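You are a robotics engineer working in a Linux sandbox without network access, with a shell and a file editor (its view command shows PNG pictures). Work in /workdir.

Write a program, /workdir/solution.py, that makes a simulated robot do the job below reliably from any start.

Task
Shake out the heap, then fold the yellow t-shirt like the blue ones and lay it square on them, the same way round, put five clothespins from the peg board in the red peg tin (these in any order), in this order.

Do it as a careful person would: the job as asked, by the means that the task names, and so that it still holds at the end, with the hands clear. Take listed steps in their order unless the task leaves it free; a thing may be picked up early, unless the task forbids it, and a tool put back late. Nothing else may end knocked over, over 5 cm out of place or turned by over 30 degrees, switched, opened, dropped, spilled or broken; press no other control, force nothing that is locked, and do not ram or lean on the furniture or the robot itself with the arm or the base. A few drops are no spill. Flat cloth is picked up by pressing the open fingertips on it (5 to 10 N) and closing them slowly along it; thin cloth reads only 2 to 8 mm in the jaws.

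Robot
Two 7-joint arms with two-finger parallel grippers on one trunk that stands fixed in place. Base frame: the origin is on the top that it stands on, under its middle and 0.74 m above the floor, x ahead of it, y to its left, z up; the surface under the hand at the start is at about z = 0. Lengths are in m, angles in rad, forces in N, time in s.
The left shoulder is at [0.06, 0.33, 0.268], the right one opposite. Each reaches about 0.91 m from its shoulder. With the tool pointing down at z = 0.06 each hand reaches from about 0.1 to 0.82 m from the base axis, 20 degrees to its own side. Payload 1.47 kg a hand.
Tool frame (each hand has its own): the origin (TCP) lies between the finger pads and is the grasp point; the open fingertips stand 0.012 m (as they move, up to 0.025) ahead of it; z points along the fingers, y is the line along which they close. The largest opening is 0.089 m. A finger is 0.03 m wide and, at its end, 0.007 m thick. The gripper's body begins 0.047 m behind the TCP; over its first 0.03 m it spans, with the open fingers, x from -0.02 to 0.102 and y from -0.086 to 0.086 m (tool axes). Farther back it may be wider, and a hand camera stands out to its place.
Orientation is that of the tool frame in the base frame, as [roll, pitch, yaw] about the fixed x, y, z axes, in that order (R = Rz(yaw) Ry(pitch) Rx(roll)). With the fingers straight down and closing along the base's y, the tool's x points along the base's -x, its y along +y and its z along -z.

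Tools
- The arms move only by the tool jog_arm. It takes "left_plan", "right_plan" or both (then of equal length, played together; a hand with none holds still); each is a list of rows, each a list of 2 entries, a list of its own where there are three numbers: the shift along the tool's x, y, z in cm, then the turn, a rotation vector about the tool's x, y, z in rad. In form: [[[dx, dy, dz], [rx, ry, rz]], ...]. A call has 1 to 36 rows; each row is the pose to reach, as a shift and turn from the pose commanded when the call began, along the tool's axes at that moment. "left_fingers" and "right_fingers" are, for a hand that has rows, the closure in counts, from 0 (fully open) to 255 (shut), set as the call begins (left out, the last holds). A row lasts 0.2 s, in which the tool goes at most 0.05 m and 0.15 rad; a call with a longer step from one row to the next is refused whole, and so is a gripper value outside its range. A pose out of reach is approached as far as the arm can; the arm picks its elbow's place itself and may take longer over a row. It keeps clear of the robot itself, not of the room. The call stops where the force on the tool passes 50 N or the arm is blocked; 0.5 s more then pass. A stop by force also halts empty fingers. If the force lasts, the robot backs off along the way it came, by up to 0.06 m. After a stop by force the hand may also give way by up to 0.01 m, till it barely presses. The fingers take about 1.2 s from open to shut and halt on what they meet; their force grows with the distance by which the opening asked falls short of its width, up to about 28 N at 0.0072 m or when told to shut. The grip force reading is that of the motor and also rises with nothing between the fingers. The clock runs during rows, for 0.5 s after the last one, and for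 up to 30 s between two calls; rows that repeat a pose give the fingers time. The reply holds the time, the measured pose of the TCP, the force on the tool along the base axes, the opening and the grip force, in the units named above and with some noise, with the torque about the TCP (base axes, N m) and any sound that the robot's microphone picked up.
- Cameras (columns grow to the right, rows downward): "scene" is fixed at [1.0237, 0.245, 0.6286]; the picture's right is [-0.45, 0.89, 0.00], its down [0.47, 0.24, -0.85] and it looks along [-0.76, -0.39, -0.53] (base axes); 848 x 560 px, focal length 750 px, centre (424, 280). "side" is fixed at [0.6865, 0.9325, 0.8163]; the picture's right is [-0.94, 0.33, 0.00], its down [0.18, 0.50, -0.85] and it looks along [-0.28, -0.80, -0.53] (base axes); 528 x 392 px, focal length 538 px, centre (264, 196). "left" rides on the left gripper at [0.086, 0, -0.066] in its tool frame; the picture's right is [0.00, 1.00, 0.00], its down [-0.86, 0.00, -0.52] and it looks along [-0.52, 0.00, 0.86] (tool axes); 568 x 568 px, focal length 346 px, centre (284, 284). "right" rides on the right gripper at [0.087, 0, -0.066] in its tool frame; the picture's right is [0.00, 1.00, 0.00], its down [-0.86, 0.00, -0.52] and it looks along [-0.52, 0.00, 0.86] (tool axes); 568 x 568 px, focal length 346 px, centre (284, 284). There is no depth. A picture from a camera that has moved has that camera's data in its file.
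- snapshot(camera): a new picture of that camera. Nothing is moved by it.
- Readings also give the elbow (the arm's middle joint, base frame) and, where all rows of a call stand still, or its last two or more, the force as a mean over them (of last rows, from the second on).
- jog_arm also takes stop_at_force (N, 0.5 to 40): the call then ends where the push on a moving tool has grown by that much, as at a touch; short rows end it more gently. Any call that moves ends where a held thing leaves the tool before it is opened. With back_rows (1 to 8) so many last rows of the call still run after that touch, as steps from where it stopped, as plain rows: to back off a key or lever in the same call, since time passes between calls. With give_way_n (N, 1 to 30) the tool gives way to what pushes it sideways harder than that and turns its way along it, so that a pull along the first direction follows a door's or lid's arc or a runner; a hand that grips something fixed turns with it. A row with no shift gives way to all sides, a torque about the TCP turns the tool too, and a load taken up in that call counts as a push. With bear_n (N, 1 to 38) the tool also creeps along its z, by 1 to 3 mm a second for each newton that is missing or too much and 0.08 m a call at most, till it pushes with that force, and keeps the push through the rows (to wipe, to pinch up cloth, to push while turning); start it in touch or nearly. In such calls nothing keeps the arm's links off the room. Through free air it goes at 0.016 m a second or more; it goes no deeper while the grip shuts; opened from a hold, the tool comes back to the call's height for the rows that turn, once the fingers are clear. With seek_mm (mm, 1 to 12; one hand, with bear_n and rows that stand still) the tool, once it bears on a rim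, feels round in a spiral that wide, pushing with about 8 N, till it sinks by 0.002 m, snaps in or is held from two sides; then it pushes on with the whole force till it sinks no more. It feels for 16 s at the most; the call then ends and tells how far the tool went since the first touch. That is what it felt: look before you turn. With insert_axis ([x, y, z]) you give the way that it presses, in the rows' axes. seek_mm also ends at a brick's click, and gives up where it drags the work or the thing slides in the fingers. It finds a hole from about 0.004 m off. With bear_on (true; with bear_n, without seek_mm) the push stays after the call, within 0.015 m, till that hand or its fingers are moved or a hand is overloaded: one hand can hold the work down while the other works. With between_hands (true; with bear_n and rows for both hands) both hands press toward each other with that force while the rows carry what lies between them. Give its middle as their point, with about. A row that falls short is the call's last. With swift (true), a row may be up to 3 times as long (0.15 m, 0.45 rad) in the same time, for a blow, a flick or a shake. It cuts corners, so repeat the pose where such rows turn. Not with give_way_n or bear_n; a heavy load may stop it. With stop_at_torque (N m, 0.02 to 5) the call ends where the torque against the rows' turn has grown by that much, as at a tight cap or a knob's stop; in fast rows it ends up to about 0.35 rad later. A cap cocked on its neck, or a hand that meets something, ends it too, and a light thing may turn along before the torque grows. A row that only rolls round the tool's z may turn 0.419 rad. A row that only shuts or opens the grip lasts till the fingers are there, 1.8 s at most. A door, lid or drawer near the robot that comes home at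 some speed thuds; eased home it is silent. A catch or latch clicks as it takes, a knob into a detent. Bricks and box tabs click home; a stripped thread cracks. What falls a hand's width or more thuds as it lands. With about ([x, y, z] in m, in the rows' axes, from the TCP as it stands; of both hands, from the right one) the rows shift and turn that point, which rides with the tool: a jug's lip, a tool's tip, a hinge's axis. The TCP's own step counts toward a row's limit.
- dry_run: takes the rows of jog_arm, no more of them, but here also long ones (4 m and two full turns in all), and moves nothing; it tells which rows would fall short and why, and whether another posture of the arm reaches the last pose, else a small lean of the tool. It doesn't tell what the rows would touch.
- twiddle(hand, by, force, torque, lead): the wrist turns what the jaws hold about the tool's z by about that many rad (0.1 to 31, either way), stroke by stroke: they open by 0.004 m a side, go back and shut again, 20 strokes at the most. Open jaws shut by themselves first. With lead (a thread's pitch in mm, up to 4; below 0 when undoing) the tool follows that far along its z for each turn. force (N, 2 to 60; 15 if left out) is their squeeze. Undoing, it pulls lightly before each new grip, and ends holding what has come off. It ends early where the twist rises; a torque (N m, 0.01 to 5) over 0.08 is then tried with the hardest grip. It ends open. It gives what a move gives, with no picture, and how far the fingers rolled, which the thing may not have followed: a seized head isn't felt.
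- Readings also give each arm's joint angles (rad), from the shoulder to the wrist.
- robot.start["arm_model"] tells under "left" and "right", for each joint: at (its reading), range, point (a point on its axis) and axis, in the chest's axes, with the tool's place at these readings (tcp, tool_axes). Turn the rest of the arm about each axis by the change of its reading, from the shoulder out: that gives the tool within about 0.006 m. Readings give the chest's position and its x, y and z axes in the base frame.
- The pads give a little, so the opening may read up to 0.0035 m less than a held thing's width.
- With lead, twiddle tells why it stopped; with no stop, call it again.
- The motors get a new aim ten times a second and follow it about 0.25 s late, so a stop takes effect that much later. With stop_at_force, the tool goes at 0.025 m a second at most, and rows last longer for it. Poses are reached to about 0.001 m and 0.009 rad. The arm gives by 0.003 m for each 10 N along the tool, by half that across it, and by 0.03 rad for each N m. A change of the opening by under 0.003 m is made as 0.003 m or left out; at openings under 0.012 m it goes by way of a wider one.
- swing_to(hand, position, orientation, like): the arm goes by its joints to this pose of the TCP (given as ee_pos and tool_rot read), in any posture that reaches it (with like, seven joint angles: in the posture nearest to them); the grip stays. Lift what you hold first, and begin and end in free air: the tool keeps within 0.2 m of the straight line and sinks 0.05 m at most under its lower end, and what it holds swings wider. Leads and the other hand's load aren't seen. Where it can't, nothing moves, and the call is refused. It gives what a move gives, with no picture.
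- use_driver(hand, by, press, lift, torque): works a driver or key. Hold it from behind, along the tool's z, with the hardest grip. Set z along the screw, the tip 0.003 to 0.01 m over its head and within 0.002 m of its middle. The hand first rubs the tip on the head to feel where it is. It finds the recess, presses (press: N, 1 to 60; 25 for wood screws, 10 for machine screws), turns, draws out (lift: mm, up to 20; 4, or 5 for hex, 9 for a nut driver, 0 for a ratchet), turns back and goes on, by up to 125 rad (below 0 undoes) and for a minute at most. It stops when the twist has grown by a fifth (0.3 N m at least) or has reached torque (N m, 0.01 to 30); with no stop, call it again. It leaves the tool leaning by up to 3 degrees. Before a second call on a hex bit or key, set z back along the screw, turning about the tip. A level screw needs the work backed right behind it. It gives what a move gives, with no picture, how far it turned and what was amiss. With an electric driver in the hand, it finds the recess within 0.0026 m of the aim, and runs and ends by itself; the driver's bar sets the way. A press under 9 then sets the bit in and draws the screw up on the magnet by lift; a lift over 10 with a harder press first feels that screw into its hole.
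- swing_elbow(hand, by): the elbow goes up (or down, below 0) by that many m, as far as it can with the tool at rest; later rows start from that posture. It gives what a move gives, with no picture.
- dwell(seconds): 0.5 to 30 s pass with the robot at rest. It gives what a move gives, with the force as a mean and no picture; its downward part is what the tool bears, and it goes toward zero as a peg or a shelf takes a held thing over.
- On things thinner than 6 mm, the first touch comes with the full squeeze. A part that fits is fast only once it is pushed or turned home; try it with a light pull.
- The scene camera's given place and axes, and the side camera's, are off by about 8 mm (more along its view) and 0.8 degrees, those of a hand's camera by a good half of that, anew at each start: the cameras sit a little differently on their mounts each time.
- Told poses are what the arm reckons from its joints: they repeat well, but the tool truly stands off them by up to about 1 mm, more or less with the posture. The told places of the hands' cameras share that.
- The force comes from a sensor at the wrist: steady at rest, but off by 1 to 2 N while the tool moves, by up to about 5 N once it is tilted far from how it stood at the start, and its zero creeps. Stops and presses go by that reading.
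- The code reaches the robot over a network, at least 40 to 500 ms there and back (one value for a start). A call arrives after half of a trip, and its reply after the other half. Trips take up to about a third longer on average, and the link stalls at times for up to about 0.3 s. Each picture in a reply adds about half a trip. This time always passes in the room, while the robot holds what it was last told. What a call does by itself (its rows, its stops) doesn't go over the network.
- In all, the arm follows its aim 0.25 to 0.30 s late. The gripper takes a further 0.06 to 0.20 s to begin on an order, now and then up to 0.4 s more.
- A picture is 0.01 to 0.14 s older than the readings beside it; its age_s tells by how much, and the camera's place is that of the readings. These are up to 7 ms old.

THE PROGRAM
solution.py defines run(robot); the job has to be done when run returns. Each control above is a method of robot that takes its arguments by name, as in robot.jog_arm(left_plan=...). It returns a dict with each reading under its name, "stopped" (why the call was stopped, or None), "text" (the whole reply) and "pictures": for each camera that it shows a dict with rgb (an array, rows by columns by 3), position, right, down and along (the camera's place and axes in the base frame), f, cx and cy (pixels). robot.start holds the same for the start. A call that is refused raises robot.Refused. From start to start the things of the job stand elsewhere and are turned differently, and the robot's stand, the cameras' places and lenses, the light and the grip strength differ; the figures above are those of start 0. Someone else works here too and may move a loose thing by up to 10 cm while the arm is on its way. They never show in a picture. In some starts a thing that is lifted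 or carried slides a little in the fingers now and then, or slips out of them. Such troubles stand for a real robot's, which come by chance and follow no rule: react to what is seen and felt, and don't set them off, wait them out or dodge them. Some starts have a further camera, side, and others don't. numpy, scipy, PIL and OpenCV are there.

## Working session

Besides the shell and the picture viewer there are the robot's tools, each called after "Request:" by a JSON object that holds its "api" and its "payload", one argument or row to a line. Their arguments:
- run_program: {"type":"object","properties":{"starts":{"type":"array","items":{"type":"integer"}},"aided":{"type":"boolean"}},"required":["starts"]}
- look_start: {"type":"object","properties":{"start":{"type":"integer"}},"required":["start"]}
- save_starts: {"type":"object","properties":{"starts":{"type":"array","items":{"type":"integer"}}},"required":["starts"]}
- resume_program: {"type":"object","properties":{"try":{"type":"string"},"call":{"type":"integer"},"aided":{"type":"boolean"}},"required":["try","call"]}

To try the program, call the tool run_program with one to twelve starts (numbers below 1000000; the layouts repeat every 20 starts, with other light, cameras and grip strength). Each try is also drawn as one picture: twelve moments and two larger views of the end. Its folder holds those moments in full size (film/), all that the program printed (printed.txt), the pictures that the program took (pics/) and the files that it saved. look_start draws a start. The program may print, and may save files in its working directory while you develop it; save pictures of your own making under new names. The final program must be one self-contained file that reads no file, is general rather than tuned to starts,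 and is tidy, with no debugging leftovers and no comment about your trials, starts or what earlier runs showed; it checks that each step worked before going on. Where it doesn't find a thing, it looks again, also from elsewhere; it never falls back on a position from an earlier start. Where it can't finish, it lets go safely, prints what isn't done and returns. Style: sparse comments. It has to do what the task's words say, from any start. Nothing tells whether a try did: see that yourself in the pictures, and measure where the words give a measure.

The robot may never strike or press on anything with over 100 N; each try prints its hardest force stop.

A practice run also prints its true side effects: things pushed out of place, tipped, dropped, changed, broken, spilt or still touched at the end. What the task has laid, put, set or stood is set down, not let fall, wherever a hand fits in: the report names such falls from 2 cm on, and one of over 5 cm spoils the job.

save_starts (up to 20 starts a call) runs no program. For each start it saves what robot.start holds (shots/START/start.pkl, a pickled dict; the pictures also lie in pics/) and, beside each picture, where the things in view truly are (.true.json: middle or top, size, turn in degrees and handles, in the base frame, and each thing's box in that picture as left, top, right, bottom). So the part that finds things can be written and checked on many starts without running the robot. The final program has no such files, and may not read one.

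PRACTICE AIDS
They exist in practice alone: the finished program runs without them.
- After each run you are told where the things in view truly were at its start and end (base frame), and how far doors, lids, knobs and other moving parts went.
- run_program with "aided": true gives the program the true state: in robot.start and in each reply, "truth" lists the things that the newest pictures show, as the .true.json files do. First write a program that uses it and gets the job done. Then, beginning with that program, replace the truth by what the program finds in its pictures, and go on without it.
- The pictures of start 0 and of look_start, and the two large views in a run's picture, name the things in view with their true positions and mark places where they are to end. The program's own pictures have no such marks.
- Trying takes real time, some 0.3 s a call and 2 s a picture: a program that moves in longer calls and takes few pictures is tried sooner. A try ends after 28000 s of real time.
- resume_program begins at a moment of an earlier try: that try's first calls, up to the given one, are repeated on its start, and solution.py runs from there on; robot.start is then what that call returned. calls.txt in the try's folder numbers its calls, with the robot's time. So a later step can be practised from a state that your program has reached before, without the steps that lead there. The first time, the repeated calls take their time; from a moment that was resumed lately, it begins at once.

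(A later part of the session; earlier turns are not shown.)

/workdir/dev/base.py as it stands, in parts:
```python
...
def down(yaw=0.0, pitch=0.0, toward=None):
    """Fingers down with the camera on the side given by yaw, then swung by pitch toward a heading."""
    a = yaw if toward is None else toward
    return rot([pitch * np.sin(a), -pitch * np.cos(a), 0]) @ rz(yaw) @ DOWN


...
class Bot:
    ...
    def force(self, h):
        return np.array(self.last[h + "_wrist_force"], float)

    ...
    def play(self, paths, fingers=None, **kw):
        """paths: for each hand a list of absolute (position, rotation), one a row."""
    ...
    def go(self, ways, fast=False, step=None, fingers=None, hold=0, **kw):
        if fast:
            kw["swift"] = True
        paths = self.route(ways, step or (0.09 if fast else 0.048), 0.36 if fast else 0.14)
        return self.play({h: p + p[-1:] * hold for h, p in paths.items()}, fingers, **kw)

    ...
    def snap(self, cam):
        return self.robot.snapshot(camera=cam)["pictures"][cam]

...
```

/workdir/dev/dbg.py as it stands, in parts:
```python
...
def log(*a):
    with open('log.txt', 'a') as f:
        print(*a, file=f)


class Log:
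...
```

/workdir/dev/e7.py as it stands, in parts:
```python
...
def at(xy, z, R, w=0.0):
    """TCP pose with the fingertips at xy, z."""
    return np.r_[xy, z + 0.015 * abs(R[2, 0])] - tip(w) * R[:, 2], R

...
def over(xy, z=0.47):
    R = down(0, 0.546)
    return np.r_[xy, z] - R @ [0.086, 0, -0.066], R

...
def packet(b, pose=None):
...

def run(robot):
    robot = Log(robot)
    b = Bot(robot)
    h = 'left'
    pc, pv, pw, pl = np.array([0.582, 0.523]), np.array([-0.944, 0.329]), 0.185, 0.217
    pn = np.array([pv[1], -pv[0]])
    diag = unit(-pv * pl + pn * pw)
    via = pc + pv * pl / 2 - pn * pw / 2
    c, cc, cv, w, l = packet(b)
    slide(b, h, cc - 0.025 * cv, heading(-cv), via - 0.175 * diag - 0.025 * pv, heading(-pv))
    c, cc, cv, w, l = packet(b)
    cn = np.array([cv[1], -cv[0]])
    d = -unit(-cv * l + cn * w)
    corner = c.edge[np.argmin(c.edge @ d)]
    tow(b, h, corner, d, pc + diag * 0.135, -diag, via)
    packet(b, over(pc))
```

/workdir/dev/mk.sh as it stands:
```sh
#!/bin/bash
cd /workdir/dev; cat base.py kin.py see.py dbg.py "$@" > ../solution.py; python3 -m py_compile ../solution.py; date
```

```bash
cd /workdir/dev && tail -2 ../runs/011_start19/calls.txt; grep TEE ../runs/011_start19/log.txt | cut -c1-330; python3 - <<'E'
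s=open('e7.py').read()
s=s[:s.index('def run(robot)')]
s+='''
def nudge(b, p, yaw, q, yaw2, press):
    h = 'left'
    sq = lambda xy, z, y: at(xy, z, down(y), 0.089)
    b.go({h: [sq(p, 0.12, yaw)]}, fast=True, fingers={h: 0})
    b.go({h: [sq(p, 0.06, yaw)]})
    for _ in range(4):
        b.play({h: [b.cmd[h]] * 4}, bear_n=press)
        if b.force(h)[2] > 0.7 * press: break
    z = b.cmd[h][0][2]
    b.go({h: [(np.r_[q, z], down(yaw2))]}, step=0.008, bear_n=press, hold=1)
    packet(b, over([0.58, 0.52]))
    log('PILE', [(t['centre'], t.get('yaw'), t.get('turn')) if 0 else t for t in b.robot.truth if 'blue' in t['name']])

def run(robot):
    robot = Log(robot)
    b = Bot(robot)
    a = np.radians(-19)
    p = np.array([0.575, 0.49])
    nudge(b, p, a, p + [0.01, 0.028], a, 2.5)
    p = p + [0.01, 0.028]
    nudge(b, p, a, p, a - 0.15, 2.5)
    nudge(b, p, a, p + [-0.02, 0.0], a + 0.15, 5)
    b.go({'left': [([0.3, 0.52, 0.14], down(0.0, 1.2))]}, fast=True)
    b.snap('left')
'''
open('e8.py','w').write(s)
E
./mk.sh model.py e8.py
```

```text
120 195.5 s jog_arm
121 195.6 s snapshot
TEE {'name': 'yellow t-shirt', 'centre': [0.269, 0.178, 0.015], 'corners': [[0.349, 0.281, 0.013], [0.163, 0.248, 0.005], [0.143, 0.099, 0.008], [0.344, 0.083, 0.017]], 'top_z': 0.045, 'own_corners': [[0.17, 0.192, 0.016], [0.18, 0.179, 0.005], [0.31, 0.173, 0.011], [0.296, 0.179, 0.019]], 'lies_open': 0.27, 'neck': [0.185, 0.18
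TEE {'name': 'yellow t-shirt', 'centre': [0.297, 0.386, 0.014], 'corners': [[0.406, 0.457, 0.023], [0.195, 0.478, 0.022], [0.152, 0.344, 0.009], [0.341, 0.272, 0.018]], 'top_z': 0.046, 'own_corners': [[0.203, 0.424, 0.017], [0.209, 0.411, 0.005], [0.335, 0.368, 0.012], [0.323, 0.377, 0.018]], 'lies_open': 0.28, 'neck': [0.217, 0
TEE {'name': 'yellow t-shirt', 'centre': [0.584, 0.482, 0.051], 'corners': [[0.696, 0.561, 0.063], [0.464, 0.571, 0.051], [0.439, 0.441, 0.02], [0.634, 0.374, 0.061]], 'top_z': 0.077, 'own_corners': [[0.483, 0.512, 0.058], [0.488, 0.498, 0.047], [0.617, 0.464, 0.052], [0.608, 0.471, 0.057]], 'lies_open': 0.29, 'neck': [0.507, 0.
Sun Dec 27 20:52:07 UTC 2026
```

```bash
cd /workdir/dev; ls -la; cat mk.sh; cat base.py kin.py
```

```text
total 132
drwxr-xr-x 2 agent agent 4096 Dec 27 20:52 .
drwxr-xr-x 9 agent agent 4096 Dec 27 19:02 ..
-rw-r--r-- 1 agent agent 6193 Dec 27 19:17 base.py
-rw-r--r-- 1 agent agent 3569 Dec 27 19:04 dbg.py
-rw-r--r-- 1 agent agent 1142 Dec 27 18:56 e1.py
-rw-r--r-- 1 agent agent 1914 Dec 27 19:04 e2.py
-rw-r--r-- 1 agent agent 5526 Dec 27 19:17 e3.py
-rw-r--r-- 1 agent agent 4908 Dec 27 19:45 e4.py
-rw-r--r-- 1 agent agent 6506 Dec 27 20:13 e5.py
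-rw-r--r-- 1 agent agent 7995 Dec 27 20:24 e6.py
-rw-r--r-- 1 agent agent 9351 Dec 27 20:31 e7.py
-rw-r--r-- 1 agent agent 9667 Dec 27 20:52 e8.py
-rw-r--r-- 1 agent agent 2267 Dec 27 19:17 fake.py
-rw-r--r-- 1 agent agent 3280 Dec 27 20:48 find.py
-rw-r--r-- 1 agent agent 1788 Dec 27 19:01 kin.py
-rw-r--r-- 1 agent agent 1243 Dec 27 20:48 layouts.py
-rwxr-xr-x 1 agent agent  128 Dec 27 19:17 mk.sh
-rw-r--r-- 1 agent agent 3931 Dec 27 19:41 model.py
-rw-r--r-- 1 agent agent  911 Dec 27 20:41 s1.py
-rw-r--r-- 1 agent agent 3247 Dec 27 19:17 see.py
-rw-r--r-- 1 agent agent  577 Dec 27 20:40 show.py
-rw-r--r-- 1 agent agent  913 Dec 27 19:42 showfit.py
-rw-r--r-- 1 agent agent 1211 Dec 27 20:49 t.py
-rw-r--r-- 1 agent agent 1403 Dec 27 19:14 view.py
#!/bin/bash
cd /workdir/dev; cat base.py kin.py see.py dbg.py "$@" > ../solution.py; python3 -m py_compile ../solution.py; date
import time
import numpy as np
import cv2
from scipy import ndimage as ndi
from scipy.spatial.transform import Rotation as Rot

DOWN = np.diag([1.0, -1.0, -1.0])
HANDS = ("left", "right")


def rot(v):
    return Rot.from_rotvec(v).as_matrix()


def rz(a):
    return rot([0, 0, a])


def wrap(a):
    return (a + np.pi) % (2 * np.pi) - np.pi


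def unit(v):
    v = np.asarray(v, float)
    return v / max(np.linalg.norm(v), 1e-9)


def heading(v):
    return np.arctan2(v[1], v[0])


def down(yaw=0.0, pitch=0.0, toward=None):
    """Fingers down with the camera on the side given by yaw, then swung by pitch toward a heading."""
    a = yaw if toward is None else toward
    return rot([pitch * np.sin(a), -pitch * np.cos(a), 0]) @ rz(yaw) @ DOWN


def split(R):
    """A tool rotation as its yaw and the rotation vector of its lean."""
    axis = np.cross([0, 0, -1.0], R[:, 2])
    lean = unit(axis) * np.arctan2(np.linalg.norm(axis), -R[2, 2])
    return heading(rot(-lean) @ R[:, 0]), lean


def project(pic, P):
    d = np.asarray(P, float) - pic["position"]
    z = d @ pic["along"]
    return np.stack([pic["cx"] + pic["f"] * (d @ pic["right"]) / z, pic["cy"] + pic["f"] * (d @ pic["down"]) / z], -1)


def ray(pic, uv):
    uv = np.asarray(uv, float)
    return pic["along"] + (uv[..., :1] - pic["cx"]) / pic["f"] * pic["right"] + (uv[..., 1:] - pic["cy"]) / pic["f"] * pic["down"]


def on_plane(pic, uv, z=0.0):
    d = ray(pic, uv)
    return pic["position"] + d * ((z - pic["position"][2]) / d[..., 2:])


class Bot:
    def __init__(self, robot):
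        self.robot = robot
        self.last = robot.start
        self.cmd = {h: self.pose(h) for h in HANDS}
        self.arm = {h: Arm(robot.start if 'arm_model' in robot.start else MODEL, h) for h in HANDS}

    def pose(self, h):
        r = self.last
        return np.array(r[h + "_ee_pos"], float), Rot.from_euler("xyz", r[h + "_tool_rot"]).as_matrix()

    def opening(self, h):
        return self.last[h + "_opening"]

    def force(self, h):
        return np.array(self.last[h + "_wrist_force"], float)

    def joints(self, h):
        return np.array(self.last[h + "_joint angles"], float)

    def azimuth(self, h, p, R=DOWN):
        return heading(np.asarray(p) - 0.247 * R[:, 2] - self.arm[h].pts[0])

    def play(self, paths, fingers=None, **kw):
        """paths: for each hand a list of absolute (position, rotation), one a row."""
        n = max(len(p) for p in paths.values())
        for s in range(0, n, 36):
            args = dict(kw)
            for h, path in paths.items():
                path = (list(path) + [path[-1]] * (n - len(path)))[s:s + 36]
                p0, R0 = self.cmd[h]
                args[h + "_plan"] = [[(R0.T @ (p - p0) * 100).tolist(), Rot.from_matrix(R0.T @ R).as_rotvec().tolist()] for p, R in path]
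                self.cmd[h] = path[-1]
                if fingers and h in fingers and s == 0:
                    args[h + "_fingers"] = int(fingers[h])
            self.last = self.robot.jog_arm(**args)
            for h in paths:
                p, R = self.pose(h)
                off = np.linalg.norm(p - self.cmd[h][0]) > 0.004 or Rot.from_matrix(R.T @ self.cmd[h][1]).magnitude() > 0.03
                if self.last["stopped"] or "bear_n" in kw or off:
                    self.cmd[h] = (p, R)
            if self.last["stopped"]:
                break
        return self.last

    def rows(self, h, start, goal, n):
        """n poses from start to goal, turning the way that the wrist allows."""
        (p0, R0), (p1, R1) = start, goal
        (y0, l0), (y1, l1) = split(R0), split(R1)
        a0, a1 = self.azimuth(h, p0, R0), self.azimuth(h, p1, R1)
        if start is self.cmd[h]:
            q = self.joints(h)
            a0 += 0.5 * (q[6] if h == "left" else -q[6])
        y0, y1 = a0 + wrap(y0 - a0), a1 + wrap(y1 - a1)
        return [(p0 + (p1 - p0) * t, rot(l0 + (l1 - l0) * t) @ rz(y0 + (y1 - y0) * t) @ DOWN) for t in np.arange(1, n + 1) / n]

    def route(self, ways, step=0.048, turn=0.14):
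        """Rows through waypoints; ways holds an equally long list of (position, rotation or None) for each hand."""
        paths, at = {h: [] for h in ways}, dict(self.cmd)
        for k in range(len(next(iter(ways.values())))):
            goal = {h: (np.array(w[k][0], float), at[h][1] if w[k][1] is None else w[k][1]) for h, w in ways.items()}
            n = 1
            for h in ways:
                Rs = [at[h][1]] + [R for _, R in self.rows(h, at[h], goal[h], 8)]
                angle = 8 * max(Rot.from_matrix(A.T @ B).magnitude() for A, B in zip(Rs, Rs[1:]))
                n = max(n, int(np.ceil(max(np.linalg.norm(goal[h][0] - at[h][0]) / step, angle / turn))))
            for h in ways:
                paths[h] += self.rows(h, at[h], goal[h], n)
                at[h] = goal[h]
        return paths

    def go(self, ways, fast=False, step=None, fingers=None, hold=0, **kw):
        if fast:
            kw["swift"] = True
        paths = self.route(ways, step or (0.09 if fast else 0.048), 0.36 if fast else 0.14)
        return self.play({h: p + p[-1:] * hold for h, p in paths.items()}, fingers, **kw)

    def move(self, h, p, R=None, **kw):
        return self.go({h: [(p, R)]}, **kw)

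    def fingers(self, h, counts, rows=1, **kw):
        return self.play({h: [self.cmd[h]] * rows}, {h: counts}, **kw)

    def snap(self, cam):
        return self.robot.snapshot(camera=cam)["pictures"][cam]

    def posture(self, h, p, R):
        """Joint angles for a pose with the elbow up, and how far they miss it."""
        az, sign = self.azimuth(h, p, R), -1 if h == "left" else 1
        q = np.array([sign * az, 0, 0, 1.7, 0, 1.4, np.clip(sign * wrap(az - split(R)[0]), -2.9, 2.9)])
        return self.arm[h].ik(np.asarray(p, float), R, q, rest=np.zeros(7), iters=60)

    def swing(self, h, p, R):
        q, miss = self.posture(h, p, R)
        try:
            self.last = self.robot.swing_to(hand=h, position=[float(v) for v in p], orientation=Rot.from_matrix(R).as_euler("xyz").tolist(), like=q.tolist())
        except self.robot.Refused:
            return False
        self.cmd[h] = self.pose(h)
        return True


class Arm:
    """Forward and inverse kinematics from the robot's own arm model."""

    def __init__(self, start, h):
        m = start["arm_model"][h]
        C, c = np.array(start["chest axes"]).T, np.array(start["chest position"])
        self.at = np.array(m["at"])
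        self.lo, self.hi = np.array(m["range"]).T
        self.pts = np.array(m["point"]) @ C.T + c
        self.axes = np.array(m["axis"]) @ C.T
        self.axes /= np.linalg.norm(self.axes, axis=1)[:, None]
        self.tcp = C @ m["tcp"] + c
        self.R = Rot.from_matrix(C @ np.array(m["tool_axes"]).T).as_matrix()
        self.K = [np.cross(np.eye(3), a) for a in self.axes]

    def fk(self, q):
        R, t, pts, axes = np.eye(3), np.zeros(3), [], []
        for p, a, K, d in zip(self.pts, self.axes, self.K, q - self.at):
            pts.append(R @ p + t)
            axes.append(R @ a)
            Q = np.eye(3) + np.sin(d) * K + (1 - np.cos(d)) * K @ K
            t = t + R @ (p - Q @ p)
            R = R @ Q
        return R @ self.tcp + t, R @ self.R, np.array(pts), np.array(axes)

    def ik(self, p, R, q, rest=None, iters=40):
        q = np.array(q, float)
        for _ in range(iters):
            p0, R0, pts, axes = self.fk(q)
            e = np.r_[p - p0, 0.3 * Rot.from_matrix(R @ R0.T).as_rotvec()]
            J = np.vstack([np.cross(axes, p - pts).T, 0.3 * axes.T])
            Ji = J.T @ np.linalg.inv(J @ J.T + 1e-4 * np.eye(6))
            dq = Ji @ e
            if rest is not None:
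                dq += 0.5 * (np.eye(7) - Ji @ J) @ (np.array([0, 0, 1, 0, 0.2, 0, 0]) * (rest - q))
            q = np.clip(q + dq / max(1, np.abs(dq).max() / 0.4), self.lo + 0.03, self.hi - 0.03)
            if np.abs(dq).max() < 2e-3:
                break
        return q, np.linalg.norm(e)
```

```bash
cd /workdir/dev; cat see.py model.py dbg.py find.py
```

```text
RES, X0, Y0, NX, NY = 0.002, 0.0, -0.5, 420, 650
GRID = np.dstack(np.meshgrid(X0 + RES * np.arange(NX), Y0 + RES * np.arange(NY), indexing="ij"))


def cell(xy):
    return (np.asarray(xy)[..., :2] - [X0, Y0]) / RES


def plan_view(pic, z):
    """The picture as seen from straight above on the plane at height z, and where it is valid."""
    P = np.dstack([GRID, np.full((NX, NY), z)])
    uv = project(pic, P).astype(np.float32)
    h, w = pic["rgb"].shape[:2]
    ok = (uv[..., 0] > 1) & (uv[..., 0] < w - 2) & (uv[..., 1] > 1) & (uv[..., 1] < h - 2) & ((P - pic["position"]) @ pic["along"] > 0.02)
    return cv2.remap(pic["rgb"], uv[..., 0], uv[..., 1], cv2.INTER_LINEAR), ok


def chroma(rgb):
    L = np.log(cv2.GaussianBlur(rgb.astype(np.float32), (0, 0), 0.7) + 4)
    return L[..., 0] - L[..., 1], L[..., 1] - L[..., 2]


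def disc(r):
    return cv2.getStructuringElement(cv2.MORPH_ELLIPSE, (2 * r + 1, 2 * r + 1))


def opened(mask, r):
    return cv2.morphologyEx(mask.astype(np.uint8), cv2.MORPH_OPEN, disc(r)) > 0


def closed(mask, r):
    return cv2.morphologyEx(mask.astype(np.uint8), cv2.MORPH_CLOSE, disc(r)) > 0


def grown(mask, r):
    return cv2.dilate(mask.astype(np.uint8), disc(r)) > 0


def biggest(mask):
    n, lab, st, _ = cv2.connectedComponentsWithStats(mask.astype(np.uint8))
    return lab == 1 + np.argmax(st[1:, 4]) if n > 1 else mask & False


def outline(mask):
    c = max(cv2.findContours(mask.astype(np.uint8), cv2.RETR_EXTERNAL, cv2.CHAIN_APPROX_NONE)[0], key=len)[:, 0]
    return GRID[c[:, 1], c[:, 0]]


class Cloth:
    """The yellow shirt in a picture from above."""

    def __init__(self, pic, z=0.004):
        self.rgb, ok = plan_view(pic, z)
        rg, gb = chroma(self.rgb)
        yellow = opened(ok & (gb - 1.3 * rg > 0.25) & (gb > 0.55) & (rg > 0.05), 1)
        red = opened(ok & (rg > 0.75), 1)
        near = grown(biggest(yellow), 3)
        self.motif = np.zeros_like(red)
        n, lab = cv2.connectedComponents(red.astype(np.uint8))
        for k in range(1, n):
            blob = lab == k
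            rim = grown(blob, 3) & ~blob
            if blob.sum() * RES ** 2 < 0.007 and near[rim].mean() > 0.4:
                self.motif |= blob
        self.mask = ndi.binary_fill_holes(biggest(closed(yellow | grown(self.motif, 1), 1)))
        self.area = self.mask.sum() * RES ** 2
        if self.area > 0.002:
            self.edge = outline(self.mask)
            self.pts = GRID[self.mask]
            self.centre = self.pts.mean(0)

    def inward(self, p, r=0.04):
        return unit(self.pts[np.linalg.norm(self.pts - p, axis=1) < r].mean(0) - p)

    def ends(self):
        e = self.edge[::2]
        i, j = np.unravel_index(np.argmax(np.linalg.norm(e[:, None] - e, axis=2)), (len(e), len(e)))
        return e[i], e[j]

    def tips(self):
        """Corners of the outline, sharpest first."""
        fill = cv2.filter2D(self.mask.astype(np.float32), -1, disc(18) / np.float32(disc(18).sum()))
        c = np.rint(cell(self.edge)).astype(int)
        f, out = fill[c[:, 0], c[:, 1]], []
        for k in np.argsort(f):
            if f[k] < 0.43 and all(np.linalg.norm(self.edge[k] - p) > 0.04 for p in out):
                out.append(self.edge[k])
        return out


# The flat shirt: u across it, v from the hem to the collar.
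HALF = np.array([[0.158, 0.0], [0.158, 0.25], [0.2, 0.24], [0.25, 0.322], [0.135, 0.388], [0.052, 0.427], [0.03, 0.411]])
SHAPE = np.vstack([HALF, HALF[::-1] * [-1, 1]])
KEYS = np.array([[0.158, 0.0], [-0.158, 0.0], [0.25, 0.322], [-0.25, 0.322]])
MIDDLE = np.array([0.0, 0.215])


def turn2(a):
    return np.array([[np.cos(a), -np.sin(a)], [np.sin(a), np.cos(a)]])


def clip(poly, n, d):
    s, out = poly @ n - d, []
    for k in range(len(poly)):
        if s[k - 1] * s[k] < 0:
            out.append(poly[k - 1] + (poly[k] - poly[k - 1]) * s[k - 1] / (s[k - 1] - s[k]))
        if s[k] <= 0:
            out.append(poly[k])
    return np.array(out)


def folded(a, d):
    """The shirt's parts and corners when it is folded once along a line."""
    n = np.array([np.cos(a), np.sin(a)])
    keys, shape = KEYS - MIDDLE, SHAPE - MIDDLE
    parts = [clip(shape, n, d), clip(shape, -n, -d)]
    over = lambda P: P - 2 * np.maximum(P @ n - d, 0)[:, None] * n
    return [over(p) for p in parts if len(p) > 2], over(keys), keys @ n - d > 0


def paint(polys, size=160, res=0.005):
    im = np.zeros((size, size), np.uint8)
    for p in polys:
        cv2.fillPoly(im, [np.rint((p[:, ::-1] / res + size / 2) * 16).astype(np.int32)], 1, shift=4)
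    return im > 0


def polar(mask):
    c = np.argwhere(mask).mean(0)
    im = cv2.warpPolar(mask.astype(np.float32), (24, 72), (c[1], c[0]), 72, cv2.INTER_LINEAR + cv2.WARP_FILL_OUTLIERS)
    return (c - len(mask) / 2) * 0.005, im * np.sqrt(np.arange(24) + 0.5)


class Fit:
    """The flat or once folded shirt that best explains an outline."""
    bank = None

    def __init__(self, cloth, flat=False):
        self.origin = cloth.centre
        self.seen = paint([cloth.edge - self.origin])
        if Fit.bank is None:
            lines = [(0.0, 0.4)] + [(a, d) for a in np.radians(np.arange(0, 360, 10)) for d in np.arange(-0.06, 0.2, 0.02)]
            views = [polar(paint(folded(a, d)[0])) for a, d in lines]
            Fit.bank = lines, [v[0] for v in views], np.array([v[1] for v in views])
        lines, mids, rings = Fit.bank
        rings = rings[:1] if flat else rings
        ring = polar(self.seen)[1]
        turns = np.array([np.roll(ring, k, 0).ravel() for k in range(72)])
        cost = (rings ** 2).sum((1, 2))[:, None] - 2 * rings.reshape(len(rings), -1) @ turns.T
        tries = []
        for i, k in zip(*np.unravel_index(np.argsort(cost, None)[:400], cost.shape)):
            yaw = np.radians(5 * k)
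            x = np.r_[-turn2(yaw) @ mids[i], yaw, lines[i]]
            keys = self.place(x)[1]
            if len(tries) < (3 if flat else 8) and all(self.apart(keys, self.place(t)[1]) > 0.07 for t in tries):
                tries.append(x)
        self.score, self.x = max((self.refine(x, flat) for x in tries), key=lambda r: r[0])
        parts, keys, self.over = self.place(self.x)
        self.parts, self.keys = [p + self.origin for p in parts], keys + self.origin

    @staticmethod
    def apart(a, b):
        return min(np.linalg.norm(a - b[o], axis=1).max() for o in ([0, 1, 2, 3], [1, 0, 3, 2]))

    def place(self, x):
        parts, keys, over = folded(x[3], x[4])
        T = turn2(x[2]).T
        return [p @ T + x[:2] for p in parts], keys @ T + x[:2], over

    def match(self, x):
        m = paint(self.place(x)[0])
        return (m & self.seen).sum() / (m | self.seen).sum()

    def refine(self, x, flat):
        best, steps = self.match(x), np.diag([0.01, 0.01, 0.06, 0.08, 0.012])[:3 if flat else 5]
        for scale in (1, 0.5, 0.25):
            for _ in range(8):
                before = best
                for s in np.vstack([steps, -steps]) * scale:
                    v = self.match(x + s)
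                    if v > best:
                        best, x = v, x + s
                if best == before:
                    break
        return best, x


MODEL = {'arm_model': {'left': {'at': [0.70023, -0.29915, 0.11676, 1.93208, 0.03456, 1.50744, -2.33263], 'range': [[-3.05433, 3.05433], [-2.02458, 2.05949], [-3.05433, 3.05433], [-0.05236, 3.15905], [-3.05433, 3.05433], [-1.65806, 3.10669], [-3.05433, 3.05433]], 'point': [[0.06, 0.33, 0.0], [0.06, 0.33, 0.0], [-0.006, 0.3856, 0.28], [0.0281, 0.3489, 0.2954], [0.2654, 0.096, 0.3508], [0.2654, 0.096, 0.3508], [0.3178, 0.041, 0.2537]], 'axis': [[0.0, 0.0, -1.0], [0.6443, 0.7647, 0.0], [0.2254, -0.1899, -0.9556], [0.7251, 0.6878, 0.0343], [-0.6884, 0.7225, 0.064], [0.724, 0.6898, -0.0001], [0.0006, -0.0004, 1.0]], 'slides': [False, False, False, False, False, False, False], 'tcp': [0.3177, 0.041, 0.1039], 'tool_axes': [[-1.0, 0.0007, 0.0006], [0.0007, 1.0, 0.0004], [-0.0006, 0.0004, -1.0]]}, 'right': {'at': [1.21876, -0.91857, -0.6737, 2.25758, -0.52081, 1.66539, -2.42863], 'range': [[-3.05433, 3.05433], [-2.02458, 2.05949], [-3.05433, 3.05433], [-0.05236, 3.15905], [-3.05433, 3.05433], [-1.65806, 3.10669], [-3.05433, 3.05433]], 'point': [[0.06, -0.33, 0.0], [0.06, -0.33, 0.0], [-0.0203, -0.5486, 0.1779], [0.019, -0.5365, 0.2105], [0.2974, -0.347, 0.3101], [0.2974, -0.347, 0.3101], [0.3549, -0.2972, 0.2131]], 'axis': [[0.0, 0.0, 1.0], [-0.9387, 0.3448, 0.0], [-0.2741, -0.746, 0.6069], [-0.603, 0.6249, 0.4959], [0.7531, 0.6509, 0.0955], [-0.654, 0.7565, 0.0006], [0.0004, 0.0012, -1.0]], 'slides': [False, False, False, False, False, False, False], 'tcp': [0.3549, -0.297, 0.0633], 'tool_axes': [[-1.0, 0.0001, -0.0004], [0.0001, 1.0, 0.0012], [0.0004, 0.0012, -1.0]]}}, 'chest axes': [[1.0, -0.0002, 0.0], [0.0002, 1.0, 0.0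], [0.0, 0.0, 1.0]], 'chest position': [-0.0001, 0.0001, 0.2681]}
np.set_printoptions(precision=3, suppress=True, linewidth=220)


def log(*a):
    with open('log.txt', 'a') as f:
        print(*a, file=f)


class Log:
    def __init__(self, robot):
        self._r, self.start, self.Refused, self._t0, self._n = robot, robot.start, robot.Refused, time.time(), 0
        self.truth = robot.start.get('truth', [])

    def __getattr__(self, name):
        fn = getattr(self._r, name)

        def call(**kw):
            try:
                r = fn(**kw)
            except self.Refused as e:
                self._n += 1
                log('REFUSED', name, e)
                raise
            self._n += 1
            self.truth = r.get('truth', self.truth)
            s = f"[{self._n}] {name} real={time.time() - self._t0:.0f} t={r.get('time_s')} "
            s += ' '.join(f'{k}={len(v) if k.endswith("plan") else v}' for k, v in kw.items() if k not in ('position', 'orientation', 'like', 'about'))
            if r.get('stopped'):
                s += ' STOP:' + str(r['stopped'])
            for h in HANDS:
                if (h + '_plan' in kw or kw.get('hand') == h) and h + '_ee_pos' in r:
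                    s += f"\n      {h[0]} p={r[h + '_ee_pos']} o={r[h + '_opening']} F={r[h + '_wrist_force']} q={r[h + '_joint angles']} ez={r[h + '_elbow'][2]}"
            extra = [l for l in r['text'].split('\n') if not l.startswith(('left_', 'right_', 'chest', 'time_s', 'taken', 'left joints', 'right joints'))]
            if extra:
                s += '\n      ' + ' | '.join(extra)
            t = self.tee()
            if t and name != 'snapshot':
                s += f"\n      tee c={t['own_corners']} n={t['neck']} open={t['lies_open']} top={t['top_z']}"
            log(s)
            return r
        return call

    def tee(self):
        return next((t for t in self.truth if 'yellow' in t['name']), None)


def camera_offset(a, b):
    """How far the first of two views from one place, turned about the vertical, puts things off."""
    views = []
    for pic in (a, b):
        rgb, ok = plan_view(pic, 0.0)
        g = np.log(rgb.astype(np.float32).sum(2) + 30)
        g = np.clip(cv2.GaussianBlur(g, (0, 0), 0.8) - cv2.GaussianBlur(g, (0, 0), 4), -0.06, 0.06)
        near = np.linalg.norm(GRID - pic["position"][:2], axis=2) < 0.45 * pic["position"][2]
        views.append(g * (ok & near))
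    i, j = np.rint(cell(a["position"])).astype(int)
    A, B = (np.pad(v, 160)[i:i + 320, j:j + 320] for v in views)
    score = cv2.matchTemplate(B, A[20:-20, 20:-20], cv2.TM_CCOEFF_NORMED)
    fine = cv2.resize(score, None, fx=5, fy=5, interpolation=cv2.INTER_CUBIC)
    shift = ((np.array(np.unravel_index(np.argmax(fine), fine.shape)) + 0.5) / 5 - 20.5) * RES
    turn = turn2(heading(b["right"]) - heading(a["right"]))
    return np.linalg.solve(turn - np.eye(2), shift), score.max()


class Box:
    """A rectangle on the table: centre, axis along its length, width, length."""

    def __init__(self, centre, axis, width, length):
        self.c, self.v, self.w, self.l = np.asarray(centre, float), unit(axis), width, length
        self.u = np.array([self.v[1], -self.v[0]])

    @staticmethod
    def round(mask, like=None):
        c, (l, w), a = cv2.minAreaRect(outline(mask).astype(np.float32))
        v = turn2(np.radians(a))[:, 0]
        if (w > l) if like is None else abs(v @ like) < 0.707:
            v, w, l = np.array([-v[1], v[0]]), l, w
        return Box(c, v if like is None or v @ like > 0 else -v, w + RES, l + RES)

    def xy(self, u, v):
        return self.c + u * self.u + v * self.v

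    def uv(self, p):
        return (np.asarray(p)[..., :2] - self.c) @ np.array([self.u, self.v]).T

    def gap(self, p):
        d = np.abs(self.uv(p)) - [self.w / 2, self.l / 2]
        return np.linalg.norm(np.maximum(d, 0), axis=-1) + np.minimum(d.max(-1), 0)


def whole(mask, ok):
    return mask.any() and not (grown(mask, 2) & ~ok).any()


def find_pile(pic):
    """The top blue shirt, with its axis toward the collar."""
    rgb, ok = plan_view(pic, 0.036)
    rg, gb = chroma(rgb)
    tint = rg + gb
    wood = np.median(tint[ok & (tint > 0.2)])
    core = biggest(opened(ok & (tint < wood - 1.0), 12))
    if core.sum() * RES ** 2 < 0.015:
        return None
    mask = ndi.binary_fill_holes(biggest(opened(ok & grown(core, 12) & (tint < 0.5 * (wood + np.median(tint[core]))), 2)))
    box = Box.round(mask)
    if not (whole(mask, ok) and 0.14 < box.w < 0.25 and 0.17 < box.l < 0.3):
        return None
    u, v = box.uv(GRID[mask]).T
    notch = [np.max(s * v[abs(u) < 0.4 * box.w]) - np.max(s * v[abs(u) < 0.006]) for s in (1, -1)]
    box = Box(box.c, box.v * (1 if notch[0] > notch[1] else -1), box.w, box.l)
    box.notch = notch
    return box


def find_tin(pic):
    rgb, ok = plan_view(pic, 0.05)
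    rg, gb = chroma(rgb)
    wood = np.median(rg[ok & (rg > 0.15) & (rg < 0.7)])
    mask = ndi.binary_fill_holes(biggest(closed(opened(ok & (rg > wood + 0.35), 1), 2)))
    if mask.sum() * RES ** 2 < 0.01:
        return None
    box = Box.round(mask)
    return box if whole(mask, ok) and 0.085 < box.w < 0.14 and 0.125 < box.l < 0.185 else None
```

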